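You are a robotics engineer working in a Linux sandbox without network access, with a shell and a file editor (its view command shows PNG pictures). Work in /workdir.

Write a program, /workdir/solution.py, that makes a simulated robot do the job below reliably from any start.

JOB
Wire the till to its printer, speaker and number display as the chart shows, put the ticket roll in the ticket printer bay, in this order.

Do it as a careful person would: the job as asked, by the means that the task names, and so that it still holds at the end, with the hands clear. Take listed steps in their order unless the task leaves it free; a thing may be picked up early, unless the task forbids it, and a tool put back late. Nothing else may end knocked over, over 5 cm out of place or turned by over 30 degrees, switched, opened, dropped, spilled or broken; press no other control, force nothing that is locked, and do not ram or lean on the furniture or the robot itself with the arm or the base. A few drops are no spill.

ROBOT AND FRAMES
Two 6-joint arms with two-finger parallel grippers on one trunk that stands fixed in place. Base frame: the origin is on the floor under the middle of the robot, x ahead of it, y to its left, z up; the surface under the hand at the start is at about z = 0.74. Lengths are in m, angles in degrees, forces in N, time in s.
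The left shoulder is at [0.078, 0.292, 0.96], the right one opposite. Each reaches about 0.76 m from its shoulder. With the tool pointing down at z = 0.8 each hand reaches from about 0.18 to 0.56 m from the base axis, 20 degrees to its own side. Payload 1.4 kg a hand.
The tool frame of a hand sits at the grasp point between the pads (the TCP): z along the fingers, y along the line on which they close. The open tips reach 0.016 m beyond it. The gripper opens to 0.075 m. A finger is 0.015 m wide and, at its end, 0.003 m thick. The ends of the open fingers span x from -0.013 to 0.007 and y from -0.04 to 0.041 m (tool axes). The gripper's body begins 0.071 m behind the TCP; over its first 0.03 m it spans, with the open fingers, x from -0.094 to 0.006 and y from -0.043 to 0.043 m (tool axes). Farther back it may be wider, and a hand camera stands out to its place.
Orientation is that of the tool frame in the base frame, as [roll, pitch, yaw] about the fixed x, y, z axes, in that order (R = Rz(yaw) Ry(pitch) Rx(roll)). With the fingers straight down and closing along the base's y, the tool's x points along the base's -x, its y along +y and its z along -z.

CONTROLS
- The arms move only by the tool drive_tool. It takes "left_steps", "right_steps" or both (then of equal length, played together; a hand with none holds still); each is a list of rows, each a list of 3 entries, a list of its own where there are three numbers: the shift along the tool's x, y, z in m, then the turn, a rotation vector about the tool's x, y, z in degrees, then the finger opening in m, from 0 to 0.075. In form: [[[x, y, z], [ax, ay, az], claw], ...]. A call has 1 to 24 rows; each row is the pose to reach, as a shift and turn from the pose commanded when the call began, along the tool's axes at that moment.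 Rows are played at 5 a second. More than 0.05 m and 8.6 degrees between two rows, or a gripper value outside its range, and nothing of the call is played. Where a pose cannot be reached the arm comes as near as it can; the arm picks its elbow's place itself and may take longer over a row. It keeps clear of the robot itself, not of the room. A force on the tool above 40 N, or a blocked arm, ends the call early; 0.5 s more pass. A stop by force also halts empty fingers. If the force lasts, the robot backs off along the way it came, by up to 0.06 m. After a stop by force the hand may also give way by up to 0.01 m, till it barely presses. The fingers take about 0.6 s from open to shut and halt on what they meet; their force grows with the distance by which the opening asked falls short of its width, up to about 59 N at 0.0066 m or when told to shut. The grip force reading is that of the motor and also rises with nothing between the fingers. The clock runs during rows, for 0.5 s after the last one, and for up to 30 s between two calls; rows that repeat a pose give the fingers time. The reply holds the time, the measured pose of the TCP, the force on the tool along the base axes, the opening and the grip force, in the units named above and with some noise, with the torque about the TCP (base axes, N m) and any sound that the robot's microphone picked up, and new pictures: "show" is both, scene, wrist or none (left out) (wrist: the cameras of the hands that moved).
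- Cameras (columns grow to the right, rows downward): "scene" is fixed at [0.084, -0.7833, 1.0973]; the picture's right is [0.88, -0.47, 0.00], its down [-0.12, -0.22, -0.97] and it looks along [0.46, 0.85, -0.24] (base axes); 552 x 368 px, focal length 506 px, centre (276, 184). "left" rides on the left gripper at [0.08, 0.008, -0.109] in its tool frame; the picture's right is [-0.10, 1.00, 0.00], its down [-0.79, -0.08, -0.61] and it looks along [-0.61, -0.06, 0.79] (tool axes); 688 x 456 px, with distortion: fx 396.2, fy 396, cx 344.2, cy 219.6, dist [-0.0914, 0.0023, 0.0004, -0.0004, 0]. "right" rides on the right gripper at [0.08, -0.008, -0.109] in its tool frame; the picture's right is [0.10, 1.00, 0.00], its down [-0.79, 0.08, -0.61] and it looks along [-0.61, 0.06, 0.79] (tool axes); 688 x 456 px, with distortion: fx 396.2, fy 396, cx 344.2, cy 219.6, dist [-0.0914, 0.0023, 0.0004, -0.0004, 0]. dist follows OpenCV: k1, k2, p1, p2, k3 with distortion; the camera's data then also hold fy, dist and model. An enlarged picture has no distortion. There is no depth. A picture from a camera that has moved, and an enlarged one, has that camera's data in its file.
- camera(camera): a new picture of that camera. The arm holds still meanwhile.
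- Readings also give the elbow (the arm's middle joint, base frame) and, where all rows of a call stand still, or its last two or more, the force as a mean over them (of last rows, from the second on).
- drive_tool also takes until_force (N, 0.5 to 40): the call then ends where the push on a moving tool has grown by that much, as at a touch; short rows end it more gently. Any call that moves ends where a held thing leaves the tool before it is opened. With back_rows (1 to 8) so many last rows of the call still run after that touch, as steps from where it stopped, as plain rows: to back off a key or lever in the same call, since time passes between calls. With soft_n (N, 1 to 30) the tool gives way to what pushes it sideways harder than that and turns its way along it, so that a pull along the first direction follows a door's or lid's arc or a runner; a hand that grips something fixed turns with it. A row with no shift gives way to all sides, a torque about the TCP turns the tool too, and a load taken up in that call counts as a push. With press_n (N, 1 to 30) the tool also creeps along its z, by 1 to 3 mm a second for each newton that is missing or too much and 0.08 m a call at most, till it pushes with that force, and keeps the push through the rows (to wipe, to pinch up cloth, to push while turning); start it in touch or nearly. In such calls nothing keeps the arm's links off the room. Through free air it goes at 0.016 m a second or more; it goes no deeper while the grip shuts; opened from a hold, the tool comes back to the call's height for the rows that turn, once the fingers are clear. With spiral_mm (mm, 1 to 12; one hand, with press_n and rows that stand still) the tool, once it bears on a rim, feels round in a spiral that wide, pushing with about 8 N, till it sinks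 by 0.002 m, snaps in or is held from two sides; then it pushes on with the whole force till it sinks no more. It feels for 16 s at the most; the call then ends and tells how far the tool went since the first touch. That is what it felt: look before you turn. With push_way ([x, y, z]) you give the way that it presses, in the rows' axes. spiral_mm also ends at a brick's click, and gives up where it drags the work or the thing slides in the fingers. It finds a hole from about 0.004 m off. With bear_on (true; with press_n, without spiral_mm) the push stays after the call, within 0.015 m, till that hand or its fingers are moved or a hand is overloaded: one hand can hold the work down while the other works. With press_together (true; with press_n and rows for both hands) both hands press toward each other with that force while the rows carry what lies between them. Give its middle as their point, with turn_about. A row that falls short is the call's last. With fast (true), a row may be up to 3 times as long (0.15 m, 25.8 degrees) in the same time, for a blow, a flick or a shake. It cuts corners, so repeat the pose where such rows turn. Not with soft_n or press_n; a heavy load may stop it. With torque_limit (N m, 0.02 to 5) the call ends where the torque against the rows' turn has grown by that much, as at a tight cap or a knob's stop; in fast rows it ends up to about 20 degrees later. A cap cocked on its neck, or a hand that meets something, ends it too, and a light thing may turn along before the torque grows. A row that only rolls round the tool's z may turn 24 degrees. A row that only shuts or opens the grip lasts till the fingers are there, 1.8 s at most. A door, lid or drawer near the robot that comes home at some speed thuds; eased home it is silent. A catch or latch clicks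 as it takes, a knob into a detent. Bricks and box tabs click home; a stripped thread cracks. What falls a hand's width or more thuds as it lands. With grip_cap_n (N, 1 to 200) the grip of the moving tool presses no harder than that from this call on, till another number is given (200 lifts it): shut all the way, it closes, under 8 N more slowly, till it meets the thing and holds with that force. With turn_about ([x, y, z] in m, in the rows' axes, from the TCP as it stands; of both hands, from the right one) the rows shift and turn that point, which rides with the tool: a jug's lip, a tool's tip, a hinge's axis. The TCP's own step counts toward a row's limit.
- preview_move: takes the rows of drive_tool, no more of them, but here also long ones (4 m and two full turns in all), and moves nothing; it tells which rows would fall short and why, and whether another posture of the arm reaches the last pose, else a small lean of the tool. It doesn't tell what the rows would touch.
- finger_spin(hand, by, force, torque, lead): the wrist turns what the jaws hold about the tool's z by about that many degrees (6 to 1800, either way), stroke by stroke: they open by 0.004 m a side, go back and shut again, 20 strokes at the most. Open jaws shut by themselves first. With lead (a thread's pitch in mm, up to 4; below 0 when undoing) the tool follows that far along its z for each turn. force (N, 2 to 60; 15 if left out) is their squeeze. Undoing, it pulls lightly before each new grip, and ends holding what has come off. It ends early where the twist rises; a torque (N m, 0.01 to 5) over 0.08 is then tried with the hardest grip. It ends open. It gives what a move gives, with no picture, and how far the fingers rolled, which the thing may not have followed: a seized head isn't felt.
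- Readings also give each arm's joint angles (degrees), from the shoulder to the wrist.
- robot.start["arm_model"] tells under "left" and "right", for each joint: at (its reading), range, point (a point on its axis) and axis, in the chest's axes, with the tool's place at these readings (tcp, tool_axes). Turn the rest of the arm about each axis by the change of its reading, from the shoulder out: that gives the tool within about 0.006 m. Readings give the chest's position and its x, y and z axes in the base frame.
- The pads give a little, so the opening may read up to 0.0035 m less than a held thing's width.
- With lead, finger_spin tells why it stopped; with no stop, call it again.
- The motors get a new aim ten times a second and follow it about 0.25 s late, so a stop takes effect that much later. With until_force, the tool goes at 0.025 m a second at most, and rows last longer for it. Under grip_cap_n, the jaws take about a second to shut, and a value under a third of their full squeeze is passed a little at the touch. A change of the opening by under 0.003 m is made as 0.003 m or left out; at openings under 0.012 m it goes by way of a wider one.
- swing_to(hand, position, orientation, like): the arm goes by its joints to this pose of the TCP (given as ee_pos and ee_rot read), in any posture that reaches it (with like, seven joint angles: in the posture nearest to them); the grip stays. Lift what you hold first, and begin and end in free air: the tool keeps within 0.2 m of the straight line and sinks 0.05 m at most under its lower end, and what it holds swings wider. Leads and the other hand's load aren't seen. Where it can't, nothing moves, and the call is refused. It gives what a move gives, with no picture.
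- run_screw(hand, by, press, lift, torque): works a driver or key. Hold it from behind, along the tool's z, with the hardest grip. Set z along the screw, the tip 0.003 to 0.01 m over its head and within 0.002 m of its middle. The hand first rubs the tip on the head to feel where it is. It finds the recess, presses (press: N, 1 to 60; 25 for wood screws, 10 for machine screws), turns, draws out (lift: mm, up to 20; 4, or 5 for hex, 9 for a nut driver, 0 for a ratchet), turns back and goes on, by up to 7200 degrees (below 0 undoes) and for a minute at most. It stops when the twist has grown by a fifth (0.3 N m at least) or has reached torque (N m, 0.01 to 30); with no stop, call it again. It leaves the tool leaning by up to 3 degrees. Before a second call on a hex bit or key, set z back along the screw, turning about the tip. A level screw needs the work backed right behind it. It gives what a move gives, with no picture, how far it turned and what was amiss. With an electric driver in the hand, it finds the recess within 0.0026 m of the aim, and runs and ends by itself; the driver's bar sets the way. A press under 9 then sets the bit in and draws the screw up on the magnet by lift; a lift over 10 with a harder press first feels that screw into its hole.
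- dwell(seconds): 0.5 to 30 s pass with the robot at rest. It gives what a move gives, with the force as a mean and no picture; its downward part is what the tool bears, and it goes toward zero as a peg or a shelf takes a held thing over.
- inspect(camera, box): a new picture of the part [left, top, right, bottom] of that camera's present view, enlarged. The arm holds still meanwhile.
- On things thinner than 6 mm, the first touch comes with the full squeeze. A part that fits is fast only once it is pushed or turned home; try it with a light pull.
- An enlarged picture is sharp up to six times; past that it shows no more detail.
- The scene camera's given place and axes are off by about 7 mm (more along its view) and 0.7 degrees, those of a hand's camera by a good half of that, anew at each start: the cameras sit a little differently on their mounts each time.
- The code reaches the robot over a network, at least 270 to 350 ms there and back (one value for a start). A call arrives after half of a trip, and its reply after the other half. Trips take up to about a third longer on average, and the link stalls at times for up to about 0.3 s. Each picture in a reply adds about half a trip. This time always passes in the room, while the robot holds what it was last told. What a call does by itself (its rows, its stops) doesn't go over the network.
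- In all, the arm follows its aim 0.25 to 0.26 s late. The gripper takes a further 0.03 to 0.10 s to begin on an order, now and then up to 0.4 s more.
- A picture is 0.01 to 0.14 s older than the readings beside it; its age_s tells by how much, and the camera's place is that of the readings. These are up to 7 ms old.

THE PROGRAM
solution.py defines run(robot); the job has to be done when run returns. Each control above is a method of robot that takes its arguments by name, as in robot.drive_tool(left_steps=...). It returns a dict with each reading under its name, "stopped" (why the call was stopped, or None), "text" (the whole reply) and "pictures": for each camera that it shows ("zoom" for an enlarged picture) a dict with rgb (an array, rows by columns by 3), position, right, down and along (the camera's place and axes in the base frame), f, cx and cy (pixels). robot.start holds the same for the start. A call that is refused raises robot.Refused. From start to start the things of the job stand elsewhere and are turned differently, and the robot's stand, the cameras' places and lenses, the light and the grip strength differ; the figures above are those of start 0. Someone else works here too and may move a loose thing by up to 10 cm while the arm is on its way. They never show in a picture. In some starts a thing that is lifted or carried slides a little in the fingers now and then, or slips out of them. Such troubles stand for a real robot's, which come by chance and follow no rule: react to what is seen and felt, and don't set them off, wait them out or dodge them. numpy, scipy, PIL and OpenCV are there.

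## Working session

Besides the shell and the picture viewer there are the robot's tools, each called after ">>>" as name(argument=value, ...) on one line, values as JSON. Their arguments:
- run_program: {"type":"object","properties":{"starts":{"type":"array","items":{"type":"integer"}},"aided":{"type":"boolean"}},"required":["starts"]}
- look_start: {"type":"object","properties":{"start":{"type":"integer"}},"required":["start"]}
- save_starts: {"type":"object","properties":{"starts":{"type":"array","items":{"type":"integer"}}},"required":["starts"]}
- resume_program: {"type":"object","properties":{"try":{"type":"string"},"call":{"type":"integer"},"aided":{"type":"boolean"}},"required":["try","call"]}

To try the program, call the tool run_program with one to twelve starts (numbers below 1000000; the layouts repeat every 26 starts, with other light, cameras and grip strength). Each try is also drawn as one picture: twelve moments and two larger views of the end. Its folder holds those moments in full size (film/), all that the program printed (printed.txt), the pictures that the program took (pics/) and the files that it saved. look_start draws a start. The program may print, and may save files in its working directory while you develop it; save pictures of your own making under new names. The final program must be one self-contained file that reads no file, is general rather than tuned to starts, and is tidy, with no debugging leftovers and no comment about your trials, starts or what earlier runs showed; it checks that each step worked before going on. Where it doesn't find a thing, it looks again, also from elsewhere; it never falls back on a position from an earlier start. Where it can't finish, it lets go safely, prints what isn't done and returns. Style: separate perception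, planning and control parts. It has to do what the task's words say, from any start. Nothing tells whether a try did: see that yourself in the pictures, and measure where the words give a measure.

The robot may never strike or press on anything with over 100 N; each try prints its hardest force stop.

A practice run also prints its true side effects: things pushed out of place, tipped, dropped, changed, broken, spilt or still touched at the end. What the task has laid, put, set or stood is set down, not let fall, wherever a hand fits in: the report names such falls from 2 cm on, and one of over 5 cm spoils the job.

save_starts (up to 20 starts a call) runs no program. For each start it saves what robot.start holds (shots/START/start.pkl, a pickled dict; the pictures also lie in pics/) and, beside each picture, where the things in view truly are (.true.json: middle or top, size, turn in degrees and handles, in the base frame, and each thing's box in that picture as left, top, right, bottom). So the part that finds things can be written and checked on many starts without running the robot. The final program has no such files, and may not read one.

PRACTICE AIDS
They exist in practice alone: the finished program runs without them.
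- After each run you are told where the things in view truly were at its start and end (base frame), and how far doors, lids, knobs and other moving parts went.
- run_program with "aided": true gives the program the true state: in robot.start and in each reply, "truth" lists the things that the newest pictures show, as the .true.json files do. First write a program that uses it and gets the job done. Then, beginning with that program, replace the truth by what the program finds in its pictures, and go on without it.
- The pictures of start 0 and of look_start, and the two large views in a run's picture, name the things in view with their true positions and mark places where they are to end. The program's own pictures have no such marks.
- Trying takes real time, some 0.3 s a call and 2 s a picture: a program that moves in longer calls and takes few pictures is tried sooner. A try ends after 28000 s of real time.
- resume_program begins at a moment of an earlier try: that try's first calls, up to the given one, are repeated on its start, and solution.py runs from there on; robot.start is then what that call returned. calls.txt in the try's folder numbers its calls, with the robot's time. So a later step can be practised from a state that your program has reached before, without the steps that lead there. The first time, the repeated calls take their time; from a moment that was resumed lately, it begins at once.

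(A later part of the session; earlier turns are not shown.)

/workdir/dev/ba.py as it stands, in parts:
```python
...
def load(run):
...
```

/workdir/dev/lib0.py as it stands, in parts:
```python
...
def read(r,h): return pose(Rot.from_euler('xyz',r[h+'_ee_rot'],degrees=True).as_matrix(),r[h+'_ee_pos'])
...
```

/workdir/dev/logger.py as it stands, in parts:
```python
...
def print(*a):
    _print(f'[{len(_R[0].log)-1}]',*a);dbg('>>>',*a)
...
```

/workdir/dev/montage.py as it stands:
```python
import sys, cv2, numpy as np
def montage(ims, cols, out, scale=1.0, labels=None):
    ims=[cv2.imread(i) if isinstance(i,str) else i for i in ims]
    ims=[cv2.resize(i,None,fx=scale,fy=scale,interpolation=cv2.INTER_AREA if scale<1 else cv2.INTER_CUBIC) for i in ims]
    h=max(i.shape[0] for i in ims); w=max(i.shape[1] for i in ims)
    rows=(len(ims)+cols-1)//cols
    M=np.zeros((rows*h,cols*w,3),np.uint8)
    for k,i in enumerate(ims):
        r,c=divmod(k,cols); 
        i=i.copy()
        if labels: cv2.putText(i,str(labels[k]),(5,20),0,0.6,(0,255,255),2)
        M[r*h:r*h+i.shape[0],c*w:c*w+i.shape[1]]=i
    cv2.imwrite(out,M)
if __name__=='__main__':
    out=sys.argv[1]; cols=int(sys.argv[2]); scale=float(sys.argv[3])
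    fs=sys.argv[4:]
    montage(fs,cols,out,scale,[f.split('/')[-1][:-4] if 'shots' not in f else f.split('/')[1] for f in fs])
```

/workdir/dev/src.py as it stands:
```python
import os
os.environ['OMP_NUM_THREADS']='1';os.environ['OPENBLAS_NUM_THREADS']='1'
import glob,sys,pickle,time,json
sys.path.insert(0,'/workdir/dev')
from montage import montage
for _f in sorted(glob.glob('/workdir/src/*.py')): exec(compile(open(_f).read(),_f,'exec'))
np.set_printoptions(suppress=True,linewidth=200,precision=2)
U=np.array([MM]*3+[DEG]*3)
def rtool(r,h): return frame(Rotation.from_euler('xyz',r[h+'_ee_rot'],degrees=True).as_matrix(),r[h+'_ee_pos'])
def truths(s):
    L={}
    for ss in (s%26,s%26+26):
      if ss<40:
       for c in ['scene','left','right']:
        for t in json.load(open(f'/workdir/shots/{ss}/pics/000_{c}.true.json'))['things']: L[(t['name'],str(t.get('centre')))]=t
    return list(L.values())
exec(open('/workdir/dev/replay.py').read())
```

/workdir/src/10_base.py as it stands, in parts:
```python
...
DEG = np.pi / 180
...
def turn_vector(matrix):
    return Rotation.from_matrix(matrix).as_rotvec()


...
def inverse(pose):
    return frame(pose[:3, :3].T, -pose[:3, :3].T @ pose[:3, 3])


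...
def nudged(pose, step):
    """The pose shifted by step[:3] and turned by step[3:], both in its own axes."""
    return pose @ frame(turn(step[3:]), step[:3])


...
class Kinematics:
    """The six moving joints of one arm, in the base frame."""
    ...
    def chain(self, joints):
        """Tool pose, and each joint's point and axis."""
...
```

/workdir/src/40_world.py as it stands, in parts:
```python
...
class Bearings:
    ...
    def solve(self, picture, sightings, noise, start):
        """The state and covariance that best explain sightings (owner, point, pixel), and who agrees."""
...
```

View /workdir/runs/012_start0/film.png

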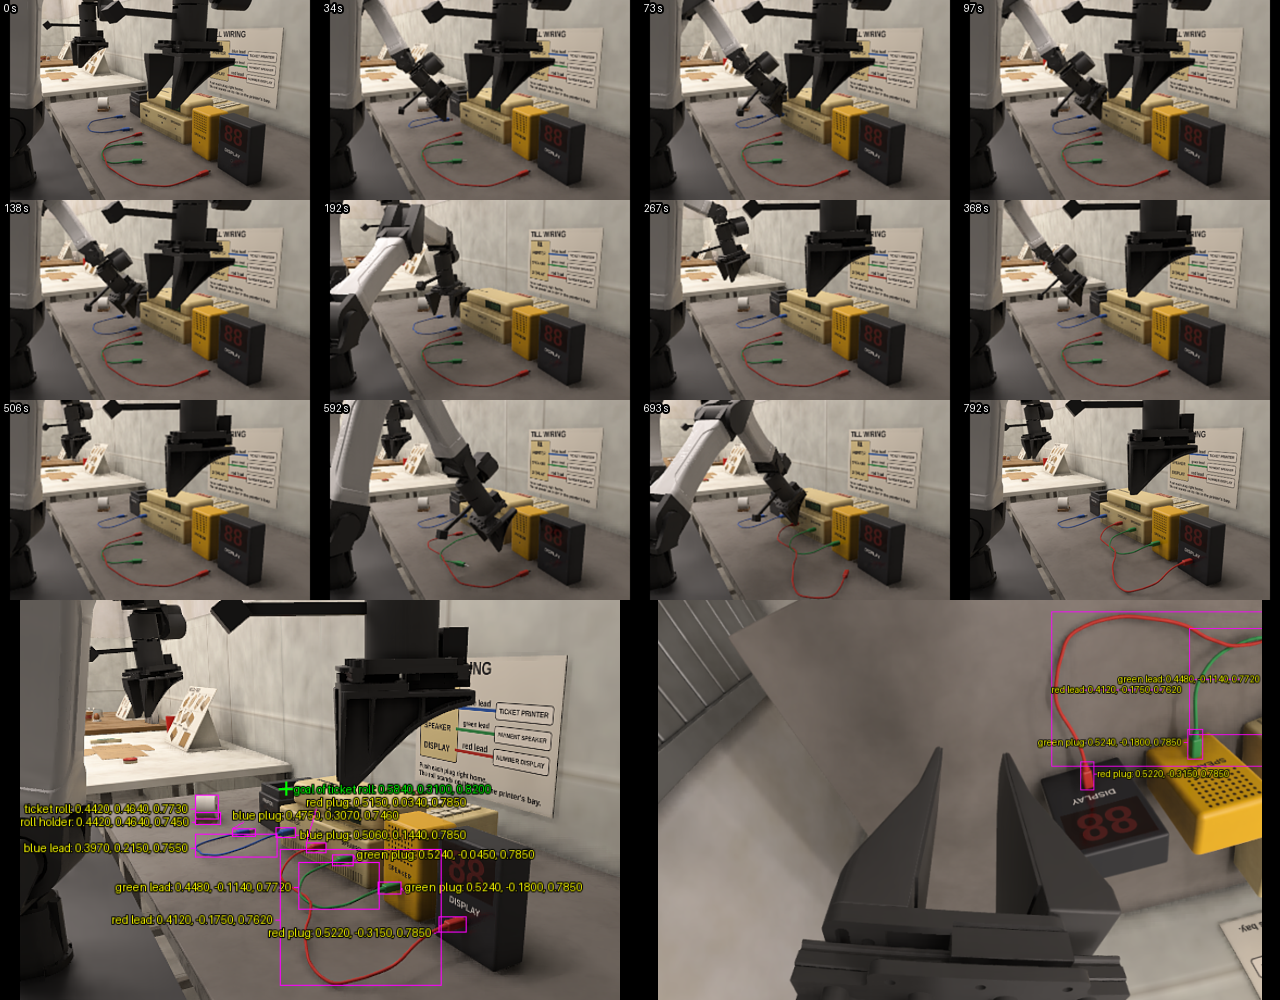

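```bash
cd /workdir; grep -E "SIGHT|PUSH|!|>>>|PICK|picked|STUDY|device" runs/012_start0/debug.txt | awk -F'[][]' '$2>155 && ($2<182 || $2>357)' | cut -c1-170
```

```text
[158]  SIGHT [-24.2   1.    1.7   0.2  -0.3   0.1] true [0.467, 0.141, 0.787] -84.0 90
[161]  SIGHT [-8.4  0.9  0.3 -0.1 -0.1  0.1] true [0.483, 0.142, 0.786] -84.0 90
[163]  SIGHT [-3.3  0.3  1.3  0.1  0.2  0.2] true [0.488, 0.142, 0.787] -84.0 90
[165]  SIGHT [-4.3 -0.3 -1.9 -0.1  0.2  0.2] true [0.488, 0.142, 0.783] -84.0 90
[167]  SIGHT [-2.7 -0.2 -2.2 -0.1 -0.4  0.3] true [0.489, 0.142, 0.783] -84.0 90
[169]  SIGHT [-1.3  1.4  4.7  0.5  0.  -0.2] true [0.491, 0.144, 0.79] -85.0 90
[170]  PUSH 1 0N [0. 0.] -> [ 1.3 -0.8  0.9  0.2  0.2 -0.4] f [-4.2 -4.6  1.1]
[171]  PUSH 3 3N [0. 0.] -> [ 5.4 -0.8  0.9  0.1 -0.6 -0.4] f [2.  6.  0.6]
[172]  PUSH 6 5N [0. 0.] -> [ 7.6 -1.9  1.1 -0.  -0.3 -0.3] f [-5.5 -0.6  0.1]
[173]  PUSH 9 9N [0. 0.] -> [12.7 -2.9  2.  -0.3 -0.4 -0.5] f [-13.5  -8.2  -1.2]
[174]  PUSH 12 12N [0. 0.] -> [14.8 -3.7  2.5 -0.6 -0.6 -0.4] f [-7.2  4.8  0.4]
[175]    ! ['heard: snap'] None
[175]  PUSH 13 15N [0. 0.] -> [20.2 -4.3  3.4 -0.4 -1.4 -1. ] f [-16.8  -7.   -1.7]
[176]  PUSH 13 0N [0. 0.] -> [14.3  0.4  0.7  0.2 -0.4 -0. ] f [ 5.5  7.1 -1.2]
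[177]  PUSH 13 -3N [0. 0.] -> [11.8  2.7 -0.4  0.4  0.2  0.3] f [-0.9 -3.7 -0.7]
[178]  PUSH 13 0N [0. 0.] -> [14.2 -0.   0.4  0.3 -0.  -0.1] f [-3.9 -5.4 -1.2]
[180] >>> Plugged the blue lead into the till.
[358]  PUSH -15 0N [0. 0.] -> [-1.6 -1.4  9.9 -0.3 -4.1  0.7] f [-3.9  0.4  1.2]
[370] STUDY right the green lead into the till
[373]  device (522,53,740.0,h6) off [-0.   0.8 -0.9  3.6  1.6 -0.8] mount [ 1.3 -5.4 -2.7 -0.  -0.1  0.5]
[377] PICK right the green lead into the till (421,-17,744.9,h-24) tilt 40
[391]  picked w 0.0109 [-0.3  0.  -1.2  0.3  0.1 -0.6]
[395]  SIGHT [-26.6  -1.1   1.4   0.7  -0.2  -0.3] true [0.481, -0.051, 0.787] -85.0 90
[398]  SIGHT [-8.5  3.   1.9  0.4 -0.3  0.4] true [0.499, -0.045, 0.787] -84.0 90
[400]  SIGHT [-2.4  0.5  0.1 -0.2 -0.2  0.1] true [0.505, -0.047, 0.786] -84.0 90
[401]  PUSH 1 0N [0. 0.] -> [ 1.  -0.9 -0.2 -0.2 -0.2 -0.2] f [-3.5 -1.8  0.5]
[402]  PUSH 3 3N [0. 0.] -> [ 4.5 -1.6  0.7  0.1 -0.2 -0.3] f [-5.1 -1.6 -0.5]
[403]  PUSH 6 5N [0. 0.] -> [ 6.6 -1.9 -0.1 -0.2  0.1 -0.4] f [-6.8 -2.8 -1.6]
[404]  PUSH 9 9N [0. 0.] -> [13.3 -2.4  1.1  0.  -0.6 -0.4] f [-5.   0.2 -4.1]
[405]  PUSH 12 12N [0. 0.] -> [15.3 -2.7  1.8 -0.1 -0.8 -0.7] f [-6.   0.9 -3. ]
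[406]  PUSH 14 15N [0. 0.] -> [17.  -3.5  2.1 -0.4 -0.3 -0.6] f [-17.6  -5.1  -4.7]
[407]    ! ['heard: snap'] None
[407]  PUSH 14 18N [0. 0.] -> [21.9 -3.4  3.5 -0.2 -1.4 -0.9] f [-16.1  -4.2  -7.8]
[408]  PUSH 14 0N [0. 0.] -> [16.9 -0.2 -0.8  0.4 -0.6 -0.2] f [ 6.1  3.6 -4.2]
[409]  PUSH 14 -3N [0. 0.] -> [14.9  1.8 -1.6  0.3 -0.   0.2] f [ 4.3  0.  -4.1]
[410]  PUSH 14 0N [0. 0.] -> [15.8  1.1 -0.8  0.5 -0.5 -0.1] f [ 2.1  0.2 -4.2]
[412] >>> Plugged the green lead into the till.
[416] STUDY right the green lead into the speaker
[422]  device (529,-182,740.0,h0) off [-0.   0.7 -0.8  3.5  1.3 -0.7] mount [ 1.8 -4.4 -2.9  0.3 -0.3  0.7]
[426] PICK right the green lead into the speaker (357,-159,745.3,h-55) tilt 48
[436]  picked w 0.0107 [ 0.8  0.  -1.   0.4  0.1  0.1]
[440]  SIGHT [-22.9   4.7  -6.    1.   12.2   1.6] true [0.482, -0.177, 0.788] -90.0 91
[443]  SIGHT [-12.   -2.2   9.    0.7 -12.9  -1.7] true [0.496, -0.182, 0.788] -91.0 103
[445]  SIGHT [-4.9  2.7 -2.  -0.7 -0.   0.3] true [0.503, -0.178, 0.783] -89.0 90
[447]  SIGHT [-3.4 -0.4 -0.2 -0.4  0.1 -0.3] true [0.505, -0.18, 0.785] -90.0 90
[448]  PUSH 1 0N [0. 0.] -> [ 0.1 -1.3 -1.1 -0.3  0.1 -0.5] f [-0.3  0.4 -0.1]
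[449]  PUSH 3 3N [0. 0.] -> [ 4.4 -2.  -0.2  0.  -0.  -0.3] f [-4.2 -1.1 -0.3]
[450]  PUSH 6 5N [0. 0.] -> [ 6.9 -2.4  0.  -0.3 -0.1 -0.5] f [-5.3 -1.   0.5]
[451]  PUSH 9 9N [0. 0.] -> [11.4 -2.8  1.4 -0.4 -0.3 -0.5] f [-6.8 -1.  -1.6]
[452]  PUSH 12 12N [0. 0.] -> [14.1 -3.   1.7 -0.5 -0.3 -0.6] f [-13.8  -1.4   1.1]
[453]    ! ['heard: snap'] None
[453]  PUSH 14 15N [0. 0.] -> [19.  -3.1  3.2 -0.4 -0.7 -0.7] f [-11.5  -1.2  -4.9]
[454]  PUSH 14 0N [0. 0.] -> [15.  -1.  -0.9 -0.3 -0.1 -0.2] f [-0.5 -0.2 -0.2]
[455]  PUSH 14 -3N [0. 0.] -> [14.1  0.2 -1.   0.1  0.1  0.1] f [ 5.6  0.6 -5.2]
[456]  PUSH 14 0N [0. 0.] -> [14.6  0.1 -0.4 -0.  -0.2 -0.1] f [ 6.2  0.5 -5.1]
[458] >>> Plugged the green lead into the speaker.
[462] STUDY right the red lead into the till
[465]  device (521,52,740.0,h5) off [-0.   0.6 -0.6  3.2  1.6 -0.5] mount [ 1.1 -4.5 -3.3  0.3  0.   0.6]
[469] PICK right the red lead into the till (467,94,744.9,h63) tilt 40
[479]  picked w 0.0107 [ 1.3  0.  -0.7 -0.3 -0.   0.8]
[483]  SIGHT [-25.2   1.    2.2   0.6  -1.6  -1. ] true [0.477, 0.032, 0.787] -85.0 91
[486]  SIGHT [-9.5  1.8  0.6  0.2 -0.1  0. ] true [0.493, 0.034, 0.786] -84.0 90
[488]  SIGHT [-3.5  1.1  0.5  0.3 -0.1  0.2] true [0.499, 0.034, 0.786] -84.0 90
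[490]  SIGHT [-2.5  1.7 -0.5 -0.1  0.1  1. ] true [0.5, 0.034, 0.785] -84.0 89
[492]  SIGHT [-4.1 -1.2 -1.5  0.2  0.4 -0.7] true [0.499, 0.032, 0.784] -85.0 89
[494]  SIGHT [-3.9 -1.2 -1.  -0.3  0.3 -0.3] true [0.5, 0.032, 0.784] -85.0 89
[495]  PUSH 1 0N [0. 0.] -> [ 1.   0.3  0.5 -0.  -0.2 -0.2] f [-3.6 -3.3  0.9]
[496]  PUSH 3 3N [0. 0.] -> [ 4.7 -1.5  0.8 -0.2 -0.3 -0.2] f [-2.9 -1.4 -1.8]
[497]  PUSH 6 5N [0. 0.] -> [ 7.3 -2.   1.1 -0.3  0.  -0.2] f [-8.7 -4.7 -1.3]
[498]  PUSH 9 9N [0. 0.] -> [11.1 -3.2  1.5 -0.6 -0.2 -0.3] f [-12.2  -3.5   1.2]
[499]  PUSH 10 12N [0. 0.] -> [12.6 -3.4  2.3 -0.6 -0.6 -0.4] f [-9.6  1.   1.3]
[500]    ! ['heard: snap'] None
[500]  PUSH 10 15N [0. 0.] -> [17.3 -3.6  3.6 -0.3 -1.3 -0.9] f [-9.   1.1 -1.7]
[501]  PUSH 10 0N [0. 0.] -> [12.2 -0.2  0.3 -0.  -0.5 -0.1] f [-0.1 -0.5 -1.5]
[502]  PUSH 10 -3N [0. 0.] -> [10.5  1.8 -0.7  0.4  0.2  0.3] f [ 0.2 -1.3  0.2]
[503]  PUSH 10 0N [0. 0.] -> [11.6  0.9  0.3  0.1 -0.1 -0.1] f [-0.7 -0.6 -0.8]
[505] >>> Plugged the red lead into the till.
[509] STUDY right the red lead into the display
[515]  device (528,-318,740.0,h-0) off [-0.   0.5 -0.5  3.1  1.4 -0.5] mount [ 1.2 -4.1 -3.4  0.4 -0.   0.7]
[519] PICK right the red lead into the display (489,-273,744.4,h41) tilt 48
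[531]  picked w 0.0109 [-0.2  0.  -0.1 -0.1 -0.1 -0.5]
[535]  SIGHT [-26.7   1.   -0.5  -0.5   0.4   0.6] true [0.483, -0.314, 0.785] -90.0 89
[538]  SIGHT [-7.6  0.3  1.9 -0.1 -0.1 -0.1] true [0.502, -0.315, 0.787] -90.0 90
[540]  SIGHT [-1.9  0.2  0.1 -0.1 -0.2 -0. ] true [0.507, -0.315, 0.785] -90.0 90
[541]  PUSH 1 0N [0. 0.] -> [ 1.2 -0.4  0.4 -0.1 -0.1 -0.1] f [-2.5  0.2  0.7]
[542]  PUSH 3 3N [0. 0.] -> [ 3.7 -1.2  0.6 -0.1 -0.2 -0.1] f [-0.3  0.4 -1.1]
[543]  PUSH 6 5N [0. 0.] -> [ 6.2 -0.4  0.9 -0.  -0.   0.1] f [-8.   0.1  0.9]
[544]  PUSH 9 9N [0. 0.] -> [ 9.6 -0.   1.6 -0.2 -0.1  0. ] f [-12.8   0.3   1.1]
[545]  PUSH 10 12N [0. 0.] -> [10.8 -0.2  2.3 -0.1 -0.   0.1] f [-16.1   0.6   0.7]
[546]    ! ['heard: snap'] None
[546]  PUSH 10 15N [0. 0.] -> [15.6 -0.8  3.6 -0.1 -1.1  0. ] f [-11.2   0.9  -4.8]
[547]  PUSH 10 0N [0. 0.] -> [11.9 -0.5 -0.2 -0.5 -0.1 -0.2] f [ 1.2 -1.  -2.1]
[548]  PUSH 10 -3N [0. 0.] -> [11.  -2.8 -0.7 -0.4 -0.2 -0.4] f [ 5.5 -0.  -3.5]
[549]  PUSH 10 0N [0. 0.] -> [11.7 -2.1  0.2 -0.6 -0.3 -0.1] f [ 2.4 -0.1 -4.5]
[551] >>> Plugged the red lead into the display.
[553] >>> real time 1188 cpu 59
```

```bash
cd /workdir; python - <<'EOF'
import pickle
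L=pickle.load(open('runs/012_start0/log.pkl','rb'))
for i in (46,47,48): print(L[i]['text'],'\n')
EOF
python dev/montage.py /tmp/m.png 2 1 runs/012_start0/v0038.jpg runs/012_start0/v0165.jpg runs/012_start0/v0029.jpg runs/012_start0/v0160.jpg
```

```text
time_s: 68.6
left_ee_pos: [0.4861, 0.1375, 0.8031]
left_ee_rot: [-178.9, 41.4, -174.6]
left_force: [-23.5, -1.9, 4.5]
left_mean force: [-22.84, -2.42, 4.38]
left_moment: [0.11, 0.24, -0.1]
left_width: 0.0147
left_grip_force: 59.0
left_joint angles: [25.5, 31.1, 0.0, 115.3, -3.9, 108.9, 24.0]
left_elbow: [0.201, 0.233, 1.1859]
right_ee_pos: [0.2923, -0.4073, 1.0028]
right_ee_rot: [-179.6, -0.3, 179.9]
right_force: [-0.2, 0.0, 0.7]
right_mean force: [0.17, -0.23, -0.12]
right_moment: [-0.02, -0.01, 0.01]
right_width: 0.075
right_grip_force: 0.0
right_joint angles: [-21.0, 5.6, 0.0, 93.6, 81.0, 90.5, -20.9]
right_elbow: [0.1029, -0.3163, 1.223]
left joints allow a turn about the tool's z of: [140.0, -90.0]
chest position: [-0.0005, -0.0, 0.96]
chest axes: [[1.0, 0.0, 0.0006], [0.0, 1.0, 0.0001], [-0.0006, -0.0001, 1.0]] 

time_s: 70.9
left_ee_pos: [0.4707, 0.1399, 0.7939]
left_ee_rot: [179.5, 37.1, -176.6]
left_force: [-0.8, -1.1, -1.3]
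left_mean force: [-33.77, 1.63, 5.67]
left_moment: [-0.05, 0.13, 0.01]
left_width: 0.0147
left_grip_force: 58.6
left_joint angles: [25.6, 31.3, 0.0, 115.2, 0.2, 107.5, 23.9]
left_elbow: [0.202, 0.232, 1.1859]
right_ee_pos: [0.2924, -0.4073, 1.0028]
right_ee_rot: [-179.6, -0.3, 179.9]
right_force: [-0.3, 0.2, 0.4]
right_mean force: [-0.68, 0.11, -0.51]
right_moment: [0.01, 0.03, -0.03]
right_width: 0.075
right_grip_force: 0.0
right_joint angles: [-21.0, 5.6, 0.0, 93.6, 80.9, 90.5, -20.9]
right_elbow: [0.1029, -0.3163, 1.223]
left joints allow a turn about the tool's z of: [140.0, -90.0]
chest position: [0.0001, 0.0002, 0.9599]
chest axes: [[1.0, -0.0001, -0.0001], [0.0001, 1.0, 0.0], [0.0001, 0.0, 1.0]]
stops so far: 1
stopped in row 7 (left hand): the arm was blocked; the commanded pose is now the measured one 

time_s: 73.2
left_ee_pos: [0.4773, 0.1316, 0.8089]
left_ee_rot: [-176.1, 46.2, -171.5]
left_force: [1.3, -1.1, -1.7]
left_mean force: [3.25, -1.57, -2.23]
left_moment: [-0.01, 0.04, 0.02]
left_width: 0.0147
left_grip_force: 58.7
left_joint angles: [27.5, 28.2, 0.0, 121.8, -12.1, 111.7, 25.9]
left_elbow: [0.1879, 0.233, 1.193]
right_ee_pos: [0.2924, -0.4073, 1.0028]
right_ee_rot: [-179.6, -0.3, 179.9]
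right_force: [0.5, -0.1, 0.3]
right_mean force: [0.35, 0.09, 0.04]
right_moment: [0.03, 0.0, -0.02]
right_width: 0.075
right_grip_force: 0.1
right_joint angles: [-21.0, 5.6, 0.0, 93.6, 80.9, 90.5, -20.9]
right_elbow: [0.1029, -0.3163, 1.223]
left joints allow a turn about the tool's z of: [150.0, -90.0]
chest position: [0.0, 0.0002, 0.9599]
chest axes: [[1.0, 0.0, 0.0], [0.0, 1.0, 0.0], [0.0, 0.0, 1.0]]
stops so far: 1 
```

View /tmp/m.png

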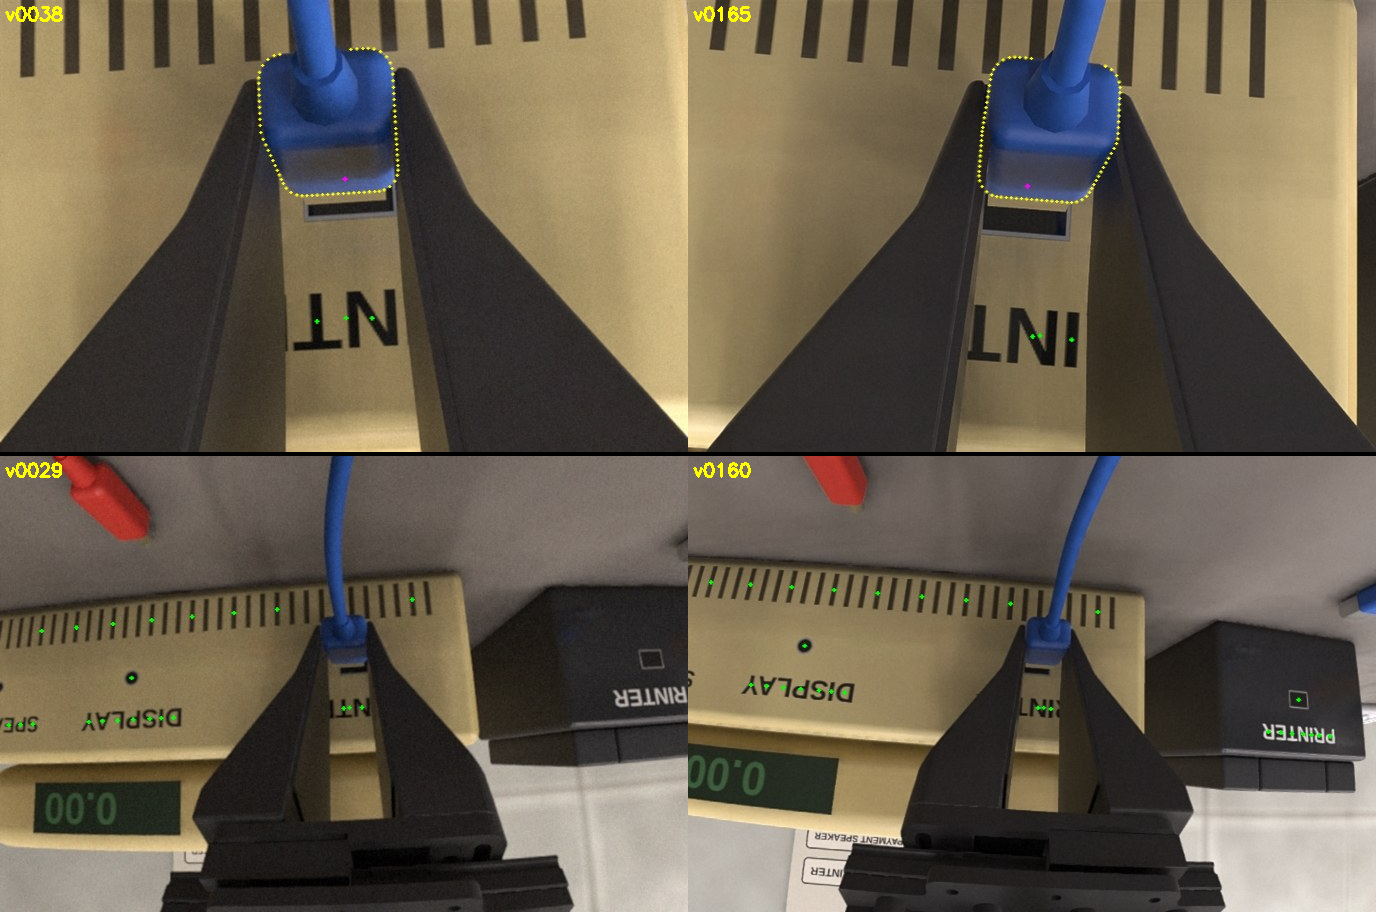

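```bash
cd /workdir; cat > dev/t_lag.py <<'EOF'
exec(open('/workdir/dev/src.py').read())
run=sys.argv[1];h=sys.argv[2];lo,hi=int(sys.argv[3]),int(sys.argv[4])
L=pickle.load(open(f'runs/{run}/log.pkl','rb'))
K=Kinematics(L[0],h);aim=rtool(L[0],h);qa=K.home.copy();qp=qa.copy()
for i,r in enumerate(L[1:],1):
    n,kw=r['call']
    if n!='drive_tool' or h+'_steps' not in kw: continue
    st=kw[h+'_steps'];q=np.radians(r[h+'_joint angles'])[K.moving];read=rtool(r,h)
    slip=read@inverse(K.chain(q)[0])
    aim=nudged(aim,np.r_[st[-1][0],np.radians(st[-1][1])])
    if r['stopped']: aim=read
    qn=K.solve(inverse(slip)@aim,q)
    if qn is None: continue
    if lo<=i<=hi: print(i,len(st),'dcmd',(qn-qa)/DEG,'dq',(q-qp)/DEG,'lag',(qn-q)/DEG)
    qa=qn;qp=q
EOF
python dev/t_lag.py 012_start0 right 133 170; python dev/t_lag.py 012_start0 right 470 495
```

```text
134 14 dcmd [ 68.89  53.43 -46.25 -16.89   2.51  37.88] dq [ 68.98  52.93 -45.82 -17.25   2.44  37.86] lag [-0.09  0.5  -0.43  0.36  0.07  0.02]
135 1 dcmd [-0.01  0.16 -0.3   0.24 -0.03 -0.  ] dq [0. 0. 0. 0. 0. 0.] lag [-0.1   0.66 -0.72  0.6   0.04  0.01]
137 6 dcmd [  7.57  -1.45  13.09 -29.13  21.54  28.21] dq [  7.4  -0.8  12.3 -28.5  21.3  28. ] lag [ 0.07  0.01  0.07 -0.03  0.28  0.22]
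138 1 dcmd [ 0.06 -0.03  0.01 -0.09 -0.02 -0.04] dq [ 0.   0.   0.  -0.1  0.   0. ] lag [ 0.13 -0.02  0.08 -0.03  0.26  0.18]
140 3 dcmd [ -3.61  12.17 -30.29  24.26  -7.8    0.6 ] dq [ -3.6  12.  -29.9  23.8  -7.6   0.5] lag [ 0.12  0.16 -0.31  0.43  0.06  0.28]
141 1 dcmd [ 0.04 -0.07  0.13 -0.06  0.05  0.01] dq [ 0.   0.  -0.3  0.1  0.   0. ] lag [0.16 0.09 0.11 0.27 0.1  0.29]
144 3 dcmd [  2.36 -11.64  34.03 -32.99  10.94  -2.75] dq [  2.4 -11.   33.2 -31.9  10.9  -2.4] lag [ 0.12 -0.55  0.94 -0.82  0.14 -0.07]
145 3 dcmd [ 0.03 -0.04  0.04  0.   -0.06  0.04] dq [ 0.2 -0.2  0.5 -0.4  0.3  0.1] lag [-0.05 -0.39  0.48 -0.42 -0.22 -0.12]
146 1 dcmd [-0.01 -0.09 -0.03  0.01 -0.   -0.01] dq [ 0.  -0.1  0.   0.   0.   0. ] lag [-0.06 -0.38  0.46 -0.41 -0.22 -0.13]
147 3 dcmd [ 0.07  1.94  2.01 -4.69  0.01 -0.45] dq [-0.1  1.1  2.6 -4.8 -0.2 -0.4] lag [ 0.11  0.46 -0.13 -0.3  -0.02 -0.18]
148 1 dcmd [-0.   -0.01 -0.    0.01 -0.   -0.  ] dq [0. 0. 0. 0. 0. 0.] lag [ 0.11  0.45 -0.13 -0.29 -0.02 -0.18]
149 2 dcmd [-0.05  2.41 -0.38 -1.73  0.16  0.  ] dq [-0.1  2.4 -0.3 -1.7  0.1 -0.1] lag [ 0.16  0.46 -0.21 -0.31  0.05 -0.08]
150 1 dcmd [0. 0. 0. 0. 0. 0.] dq [0. 0. 0. 0. 0. 0.] lag [ 0.16  0.46 -0.21 -0.31  0.05 -0.08]
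151 2 dcmd [-0.12  0.38 -0.82  0.64  0.28  0.51] dq [ 0.   0.6 -1.3  1.3  0.3  0.1] lag [ 0.04  0.24  0.26 -0.97  0.02  0.33]
152 1 dcmd [ 0.   -0.04  0.08 -0.05  0.    0.  ] dq [0. 0. 0. 0. 0. 0.] lag [ 0.04  0.2   0.34 -1.02  0.02  0.33]
153 3 dcmd [-0.03  0.07 -0.1  -0.01 -0.08  0.05] dq [-0.1  0.   0.1 -0.7  0.   0. ] lag [ 0.11  0.28  0.15 -0.33 -0.06  0.38]
154 4 dcmd [ 0.04 -3.96 -2.01  6.05  0.1  -0.13] dq [ 0.  -3.6 -2.   5.8  0.  -0.1] lag [ 0.15 -0.08  0.14 -0.08  0.05  0.35]
156 2 dcmd [-0.4   2.58 -5.64  2.46 -1.02 -2.07] dq [-0.4  2.3 -5.3  2.1 -0.9 -1.7] lag [ 0.15  0.19 -0.2   0.29 -0.07 -0.02]
157 1 dcmd [ 0.02  0.07 -0.07  0.08  0.09  0.05] dq [0. 0. 0. 0. 0. 0.] lag [ 0.17  0.27 -0.26  0.36  0.01  0.04]
159 3 dcmd [-1.4   3.94 -7.48  3.31 -0.74 -1.19] dq [-1.2  4.1 -7.7  3.5 -0.5 -1.1] lag [-0.03  0.11 -0.04  0.17 -0.23 -0.06]
160 1 dcmd [ 0.01 -0.09  0.07 -0.08  0.    0.01] dq [ 0.  -0.1  0.   0.   0.   0. ] lag [-0.03  0.12  0.03  0.1  -0.22 -0.05]
162 2 dcmd [-0.57  1.02 -2.06  0.74 -0.23 -0.28] dq [-0.6  1.  -2.1  0.8 -0.3 -0.4] lag [ 0.01  0.14  0.07  0.04 -0.15  0.07]
164 2 dcmd [ 0.1   0.21  0.07 -0.13  0.35  0.1 ] dq [ 0.1  0.3  0.2 -0.2  0.1  0. ] lag [ 0.    0.04 -0.07  0.11  0.09  0.17]
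166 2 dcmd [-0.03 -0.13 -0.16 -0.09  0.06 -0.02] dq [-0.1  0.2 -0.9  0.3  0.   0. ] lag [ 0.07 -0.29  0.68 -0.28  0.16  0.15]
168 2 dcmd [-0.09  0.36 -1.62  1.42 -0.32  0.48] dq [-0.1  0.1 -1.2  1.1 -0.2  0.6] lag [ 0.08 -0.03  0.26  0.04  0.03  0.03]
170 7 dcmd [-0.32  1.04 -1.16  0.01  0.08 -0.73] dq [-0.3  1.1 -1.4  0.7  0.  -0.3] lag [ 0.06 -0.09  0.5  -0.66  0.12 -0.4 ]
471 9 dcmd [ -6.93 -11.05  32.91 -40.52 -30.89 -56.87] dq [ -6.9 -11.2  33.8 -41.1 -31.  -56.5] lag [-0.01 -0.05 -0.22  0.16 -0.07 -0.4 ]
472 3 dcmd [-0.05 -0.03 -0.05 -0.09 -0.12 -0.01] dq [ 0.1  0.  -0.2  0.   0.  -0.4] lag [-0.16 -0.08 -0.07  0.08 -0.19 -0.02]
473 1 dcmd [0. 0. 0. 0. 0. 0.] dq [0. 0. 0. 0. 0. 0.] lag [-0.16 -0.08 -0.07  0.08 -0.19 -0.02]
474 3 dcmd [-0.01  3.57  0.14 -3.94  0.51  0.95] dq [-0.1  3.2  0.7 -4.4  0.4  0.8] lag [-0.06  0.29 -0.63  0.53 -0.08  0.13]
475 1 dcmd [0. 0. 0. 0. 0. 0.] dq [0. 0. 0. 0. 0. 0.] lag [-0.06  0.29 -0.63  0.53 -0.08  0.13]
476 2 dcmd [ 0.21  2.22 -0.46 -1.51  0.61  0.63] dq [ 0.1  2.3 -0.9 -1.   0.2  0.7] lag [ 0.04  0.21 -0.19  0.02  0.33  0.06]
477 1 dcmd [-0.02 -0.06  0.09 -0.13 -0.14  0.01] dq [ 0.   0.   0.   0.  -0.1  0. ] lag [ 0.02  0.15 -0.1  -0.11  0.29  0.07]
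478 3 dcmd [-0.    0.09 -0.03 -0.03  0.06 -0.04] dq [-0.1  0.1 -0.1 -0.2  0.1 -0.2] lag [ 0.12  0.14 -0.03  0.06  0.26  0.23]
479 4 dcmd [-0.14 -5.04 -1.18  6.24 -0.14 -0.06] dq [-0.2 -4.6 -1.3  6.3 -0.1  0. ] lag [ 0.18 -0.31  0.09 -0.01  0.22  0.17]
481 9 dcmd [ 4.32 -2.88  3.77  4.35 37.87 49.5 ] dq [ 4.5 -3.3  3.9  4.2 38.2 49.5] lag [ 0.    0.12 -0.03  0.14 -0.11  0.17]
482 1 dcmd [ 0.07 -0.04  0.08 -0.07  0.02 -0.  ] dq [0.1 0.  0.1 0.  0.  0. ] lag [-0.03  0.07 -0.05  0.08 -0.09  0.17]
484 3 dcmd [-1.78  3.16 -6.28  3.81 -1.85 -2.39] dq [-1.8  3.1 -6.2  3.8 -1.8 -2.2] lag [-0.    0.14 -0.13  0.08 -0.14 -0.02]
485 1 dcmd [ 0.01  0.   -0.03  0.03  0.    0.11] dq [0.  0.  0.  0.  0.  0.1] lag [ 0.01  0.14 -0.16  0.11 -0.14 -0.01]
487 2 dcmd [-0.66  1.01 -1.63  0.52 -0.24 -0.71] dq [-0.6  1.  -1.6  0.4 -0.4 -0.6] lag [-0.05  0.15 -0.19  0.24  0.02 -0.12]
489 2 dcmd [ 0.05  0.11 -0.35  0.43  0.18  0.06] dq [ 0.   0.3 -0.6  0.5  0.  -0.1] lag [-0.01 -0.04  0.05  0.17  0.2   0.05]
491 2 dcmd [-0.03 -0.14  0.17  0.19  0.51  0.96] dq [0.  0.  0.1 0.3 0.5 0.8] lag [-0.04 -0.18  0.12  0.06  0.21  0.2 ]
493 2 dcmd [ 0.14 -0.09  0.19 -0.73 -0.08 -0.88] dq [ 0.1  0.   0.  -0.2  0.  -0.6] lag [-0.   -0.26  0.31 -0.48  0.14 -0.08]
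495 7 dcmd [-0.33  0.87 -1.42  0.53 -0.4  -0.32] dq [-0.2  0.6 -1.1  0.1  0.  -0.2] lag [-0.14  0.   -0.01 -0.04 -0.26 -0.2 ]
```

```bash
cd /workdir; grep -E "held" runs/012_start0/debug.txt | tail -22; python dev/montage.py /tmp/m.png 2 1 runs/012_start0/v0440.jpg runs/012_start0/v0443.jpg runs/012_start0/v0447.jpg runs/012_start0/v0540.jpg
```

```text
[285]   held [ 0.6 -0.  -0.3 -0.8  0.6 -1.3] 1.00
[285] >>> Trying again, as the blue plug is held too short to go home.
[321]   held [-0.7  0.   0.1 -0.7  1.4  0.1] 0.97
[321] >>> Trying again, as the blue plug is held too short to go home.
[357]   held [-0.4 -0.  -0.7 -0.3  0.9 -1.4] 0.99
[357] >>> Trying again, as the blue plug is held too short to go home.
[395]   held [-0.5  0.4  0.4  0.3 -0.1  0. ] 0.95
[398]   held [-0.3  0.  -0.1  0.1  0.2  0.2] 0.95
[400]   held [ 0.4  0.  -0.1 -0.2 -0.3 -0. ] 0.95
[440]   held [ 1.5  1.7 -5.7  0.3 12.6  1.4] 0.84
[443]   held [ -4.6  -1.5   5.    0.7 -12.8  -1.8] 0.00
[445]   held [-0.1  0.2  0.5 -0.1 -0.1 -0.1] 0.00
[447]   held [-0.1  0.2 -0.  -0.1 -0.1 -0.1] 0.85
[483]   held [-2.1  0.4 -0.2  0.6 -1.3 -1. ] 1.00
[486]   held [-0.2  0.   0.3  0.1 -0.1  0. ] 1.00
[488]   held [ 0.  -0.2  0.3  0.  -0.   0.1] 0.97
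[490]   held [ 0.1  1.  -0.3 -0.2  0.   0.8] 0.97
[492]   held [-0.2 -0.9  0.2  0.4  0.2 -0.9] 0.92
[494]   held [-0.2 -0.2  0.1 -0.2 -0.  -0. ] 0.97
[535]   held [-1.5  0.3 -0.7 -0.4  0.6  0.3] 0.97
[538]   held [ 0.1  0.2 -0.1 -0.1 -0.2  0. ] 1.00
[540]   held [ 0.2 -0.1  0.2 -0.1  0.   0. ] 1.00
```

View /tmp/m.png

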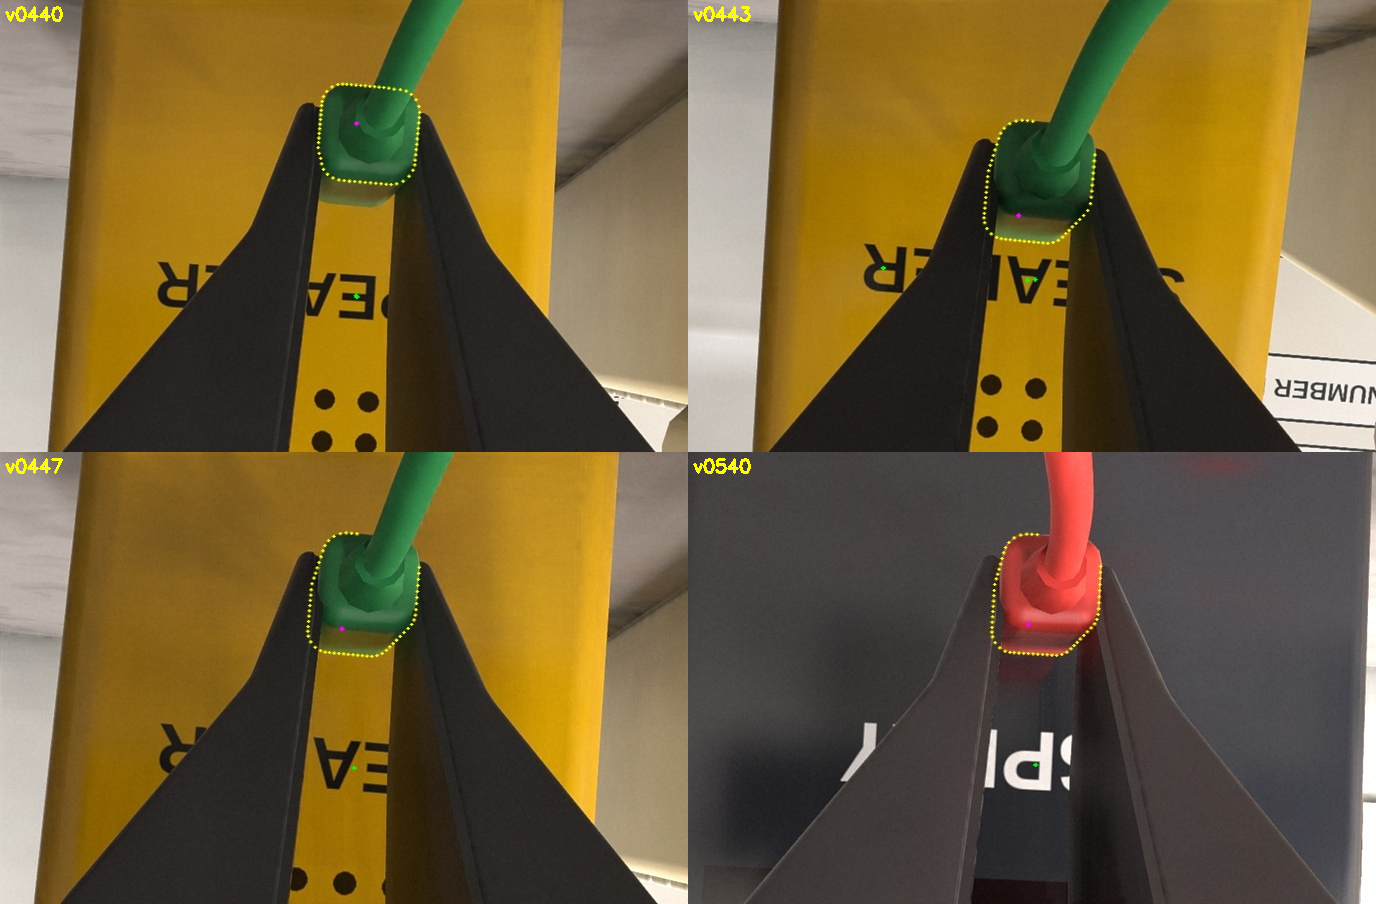

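```bash
cd /workdir; cat > dev/t_lag2.py <<'EOF'
exec(open('/workdir/dev/src.py').read())
np.set_printoptions(precision=1)
run=sys.argv[1];h=sys.argv[2];lo,hi=int(sys.argv[3]),int(sys.argv[4])
L=pickle.load(open(f'runs/{run}/log.pkl','rb'))
aim=rtool(L[0],h);pa=aim;pr=aim
def wg(a,b): return np.r_[b[:3,3]-a[:3,3],turn_vector(b[:3,:3]@a[:3,:3].T)]/U
for i,r in enumerate(L[1:],1):
    n,kw=r['call']
    if n!='drive_tool' or h+'_steps' not in kw: continue
    st=kw[h+'_steps'];read=rtool(r,h)
    aim=nudged(aim,np.r_[st[-1][0],np.radians(st[-1][1])])
    if r['stopped']: aim=read
    if lo<=i<=hi: print(i,len(st),'t',r['time_s'],'dcmd',wg(pa,aim),'dread',wg(pr,read),'lag',wg(read,aim))
    pa=aim;pr=read
EOF
python dev/t_lag2.py 012_start0 right 133 170; python dev/t_lag2.py 012_start0 left 14 39
```

```text
134 14 t 191.2 dcmd [  97.6  479.2 -162.8    3.1  -10.    30.7] dread [  97.3  480.4 -160.5    3.4  -10.3   30.8] lag [ 0.3 -1.2 -2.3 -0.4  0.2 -0.1]
135 1 t 192.2 dcmd [0. 0. 0. 0. 0. 0.] dread [ 0.   0.   0.   0.1 -0.1 -0. ] lag [ 0.3 -1.2 -2.3 -0.4  0.3 -0.1]
137 6 t 196.1 dcmd [ 25.5  73.4 -26.4  11.4 -23.6 -25.5] dread [ 25.8  72.4 -28.4  11.2 -22.9 -25.5] lag [-0.1 -0.2 -0.3 -0.1 -0.2 -0.2]
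138 1 t 197.2 dcmd [0. 0. 0. 0. 0. 0.] dread [ 0.5 -0.4 -0.2 -0.   0.  -0.1] lag [-0.6  0.2 -0.1 -0.1 -0.2 -0.1]
140 3 t 199.6 dcmd [14.8 -2.1 17.6 -0.5  9.4 -0.9] dread [15.6 -2.  17.8 -0.4  9.1 -0.9] lag [-1.4  0.1 -0.2 -0.1  0.2 -0.2]
141 1 t 200.7 dcmd [0. 0. 0. 0. 0. 0.] dread [ 0.7  0.5  1.5  0.2 -0.1 -0. ] lag [-2.1 -0.4 -1.7 -0.3  0.2 -0.1]
144 3 t 203.8 dcmd [  8.7  -2.3 -28.8   1.1 -14.5  -0.1] dread [  7.4  -2.9 -31.8   0.6 -13.9  -0.4] lag [-0.8  0.2  1.3  0.2 -0.4  0.1]
145 3 t 205.5 dcmd [0. 0. 0. 0. 0. 0.] dread [-0.8  0.1 -0.2 -0.1 -0.3 -0.1] lag [ 0.   0.1  1.5  0.3 -0.   0.2]
146 1 t 206.5 dcmd [0. 0. 0. 0. 0. 0.] dread [-0.1  0.   0.   0.   0.   0. ] lag [ 0.1  0.1  1.5  0.3 -0.   0.2]
147 3 t 208.5 dcmd [  0.3   1.3 -22.    0.3  -0.4   0.4] dread [  1.    0.5 -17.2   0.8  -0.5   0.4] lag [-0.6  0.9 -3.3 -0.1  0.   0.3]
148 1 t 209.6 dcmd [0. 0. 0. 0. 0. 0.] dread [ 0.   0.  -0.1  0.   0.   0. ] lag [-0.6  0.9 -3.2 -0.1  0.   0.3]
149 2 t 211.4 dcmd [  0.9  -0.1 -18.4  -0.3   0.1  -0.2] dread [  0.9  -0.7 -18.9  -0.5   0.2  -0.1] lag [-0.7  1.6 -2.7 -0.  -0.1  0.2]
150 1 t 212.4 dcmd [0. 0. 0. 0. 0. 0.] dread [0. 0. 0. 0. 0. 0.] lag [-0.7  1.6 -2.7 -0.  -0.1  0.2]
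151 2 t 214.3 dcmd [ 1.9  0.  -0.2  0.1  0.  -0.7] dread [ 0.7  0.  -0.7 -0.5  0.2 -0.3] lag [ 0.5  1.6 -2.2  0.6 -0.3 -0.2]
152 1 t 215.3 dcmd [0. 0. 0. 0. 0. 0.] dread [0.1 0.1 0.  0.  0.  0. ] lag [ 0.4  1.5 -2.2  0.6 -0.3 -0.2]
153 3 t 217.5 dcmd [0. 0. 0. 0. 0. 0.] dread [ 1.7  0.8  0.8  0.4 -0.4 -0.1] lag [-1.3  0.7 -3.   0.2  0.1 -0.1]
154 4 t 219.1 dcmd [ 0.5 -0.1 40.7 -0.1 -0.   0. ] dread [ 0.4 -0.4 37.5 -0.1  0.1  0. ] lag [-1.2  1.   0.1  0.2 -0.  -0.1]
156 2 t 220.8 dcmd [ 8.2  7.4  2.2 -0.4  0.1  1.6] dread [ 8.7  7.8  3.7  0.  -0.1  1.3] lag [-1.7  0.6 -1.3 -0.2  0.2  0.2]
157 1 t 221.8 dcmd [0. 0. 0. 0. 0. 0.] dread [0.1 0.1 0.4 0.1 0.  0.1] lag [-1.8  0.5 -1.7 -0.3  0.2  0.1]
159 3 t 224.6 dcmd [17.3  0.7 -0.8 -0.2  0.2 -0.1] dread [16.1  1.6 -1.2 -0.4  0.1 -0.1] lag [-0.6 -0.4 -1.3 -0.1  0.3  0.1]
160 1 t 225.7 dcmd [0. 0. 0. 0. 0. 0.] dread [0.1 0.  0.4 0.  0.  0. ] lag [-0.7 -0.4 -1.7 -0.1  0.3  0.1]
162 2 t 228.3 dcmd [ 5.8 -0.2  0.3  0.1 -0.  -0.1] dread [ 6.  -0.4  0.6  0.1  0.  -0. ] lag [-0.9 -0.2 -2.  -0.1  0.3  0. ]
164 2 t 230.2 dcmd [ 0.6 -0.1 -0.9 -0.  -0.3 -0.2] dread [-0.3 -0.1 -2.7 -0.1 -0.   0. ] lag [ 0.  -0.2 -0.2 -0.   0.  -0.2]
166 2 t 232.2 dcmd [ 1.2  0.5  1.8  0.2 -0.2 -0.2] dread [ 2.2  1.   2.2  0.2 -0.2 -0.2] lag [-1.  -0.7 -0.6 -0.1 -0.  -0.1]
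168 2 t 234.3 dcmd [ 0.5  1.1  3.4  0.2  0.4 -0.2] dread [ 0.8  0.8  4.2  0.4  0.2 -0.4] lag [-1.3 -0.4 -1.3 -0.2  0.1  0. ]
170 7 t 237.5 dcmd [ 3.8 -0.8 -3.4 -0.3 -0.2  0.1] dread [ 2.4 -1.5 -3.9 -0.4  0.2 -0.1] lag [ 0.1  0.3 -0.9 -0.1 -0.3  0.3]
15 3 t 21.5 dcmd [ -8.8   8.2 -28.5  -3.1 -14.4   0.9] dread [ -8.7   9.1 -29.2  -3.3 -13.8   0.6] lag [ 0.1 -0.5  0.7  0.1 -0.4  0.2]
16 3 t 23.4 dcmd [0. 0. 0. 0. 0. 0.] dread [ 0.4  0.2  0.2  0.  -0.2  0.1] lag [-0.3 -0.7  0.5  0.1 -0.2  0.1]
17 1 t 24.5 dcmd [0. 0. 0. 0. 0. 0.] dread [0. 0. 0. 0. 0. 0.] lag [-0.3 -0.7  0.5  0.1 -0.2  0.1]
18 3 t 26.4 dcmd [ -1.1  -2.7 -24.4   0.   -0.2   0.2] dread [ -2.3  -2.9 -23.3   0.1  -0.   -0. ] lag [ 0.9 -0.5 -0.6  0.1 -0.4  0.3]
19 1 t 27.5 dcmd [0. 0. 0. 0. 0. 0.] dread [ 0.   0.  -0.1  0.   0.   0. ] lag [ 0.9 -0.5 -0.5  0.1 -0.4  0.3]
20 2 t 29.1 dcmd [  0.4   0.4 -15.4  -0.   -0.1   0.4] dread [  0.4   0.1 -16.3   0.2  -0.6   0.4] lag [ 1.  -0.3  0.4 -0.1  0.2  0.3]
21 1 t 30.2 dcmd [0. 0. 0. 0. 0. 0.] dread [ 0.   0.   0.   0.   0.1 -0.1] lag [ 1.  -0.3  0.4 -0.1  0.1  0.4]
22 3 t 32.3 dcmd [0. 0. 0. 0. 0. 0.] dread [ 0.1 -0.5  0.2 -0.2 -0.1  0.3] lag [0.9 0.2 0.2 0.  0.1 0.1]
23 4 t 34.0 dcmd [-0.4  0.  40.3 -0.  -0.  -0. ] dread [ 0.8  1.  39.   0.   0.1  0.1] lag [-0.3 -0.8  1.5  0.   0.  -0. ]
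25 4 t 36.0 dcmd [36.8 -1.4 -0.9 -0.4  0.3 16.5] dread [36.1 -2.6  1.3 -0.4  0.2 16.3] lag [ 0.4  0.4 -0.7  0.   0.1  0.2]
26 1 t 37.1 dcmd [0. 0. 0. 0. 0. 0.] dread [ 0.  -0.1  0.   0.   0.   0. ] lag [ 0.4  0.5 -0.7  0.   0.1  0.2]
28 3 t 39.9 dcmd [15.8  1.3 -1.  -0.9 -0.3  0.1] dread [16.7  2.  -1.2 -0.7 -0.4  0.3] lag [-0.5 -0.2 -0.5 -0.2  0.2  0. ]
29 1 t 40.9 dcmd [0. 0. 0. 0. 0. 0.] dread [0.1 0.  0.1 0.  0.  0. ] lag [-0.6 -0.2 -0.6 -0.2  0.2  0. ]
31 2 t 43.6 dcmd [ 5.4  2.   0.3 -0.1  0.  -0.1] dread [ 5.6  0.9 -0.2 -0.5  0.   0.1] lag [-0.8  0.9 -0.   0.1  0.2 -0.2]
33 2 t 45.5 dcmd [-0.9  0.5  0.4  0.2  0.2  0. ] dread [-2.1  0.9 -0.9  0.2  0.5 -0. ] lag [ 0.4  0.5  1.3  0.1 -0.1 -0.1]
35 2 t 47.7 dcmd [ 1.3 -0.4  1.1  0.  -0.4 -0. ] dread [ 0.9 -1.2  1.1  0.1 -0.4  0.1] lag [ 0.8  1.4  1.3  0.  -0.2 -0.2]
37 2 t 49.7 dcmd [ 0.  -0.9 -0.  -0.2 -0.1 -0.2] dread [ 0.3  0.   0.1 -0.1 -0.1 -0.4] lag [ 0.5  0.5  1.2 -0.1 -0.1 -0. ]
39 7 t 52.8 dcmd [ 3.2  0.2 -1.   0.1  0.1  0.3] dread [ 3.2  0.   0.3 -0.1 -0.2  0.3] lag [ 0.5  0.6 -0.2 -0.   0.2  0. ]
```

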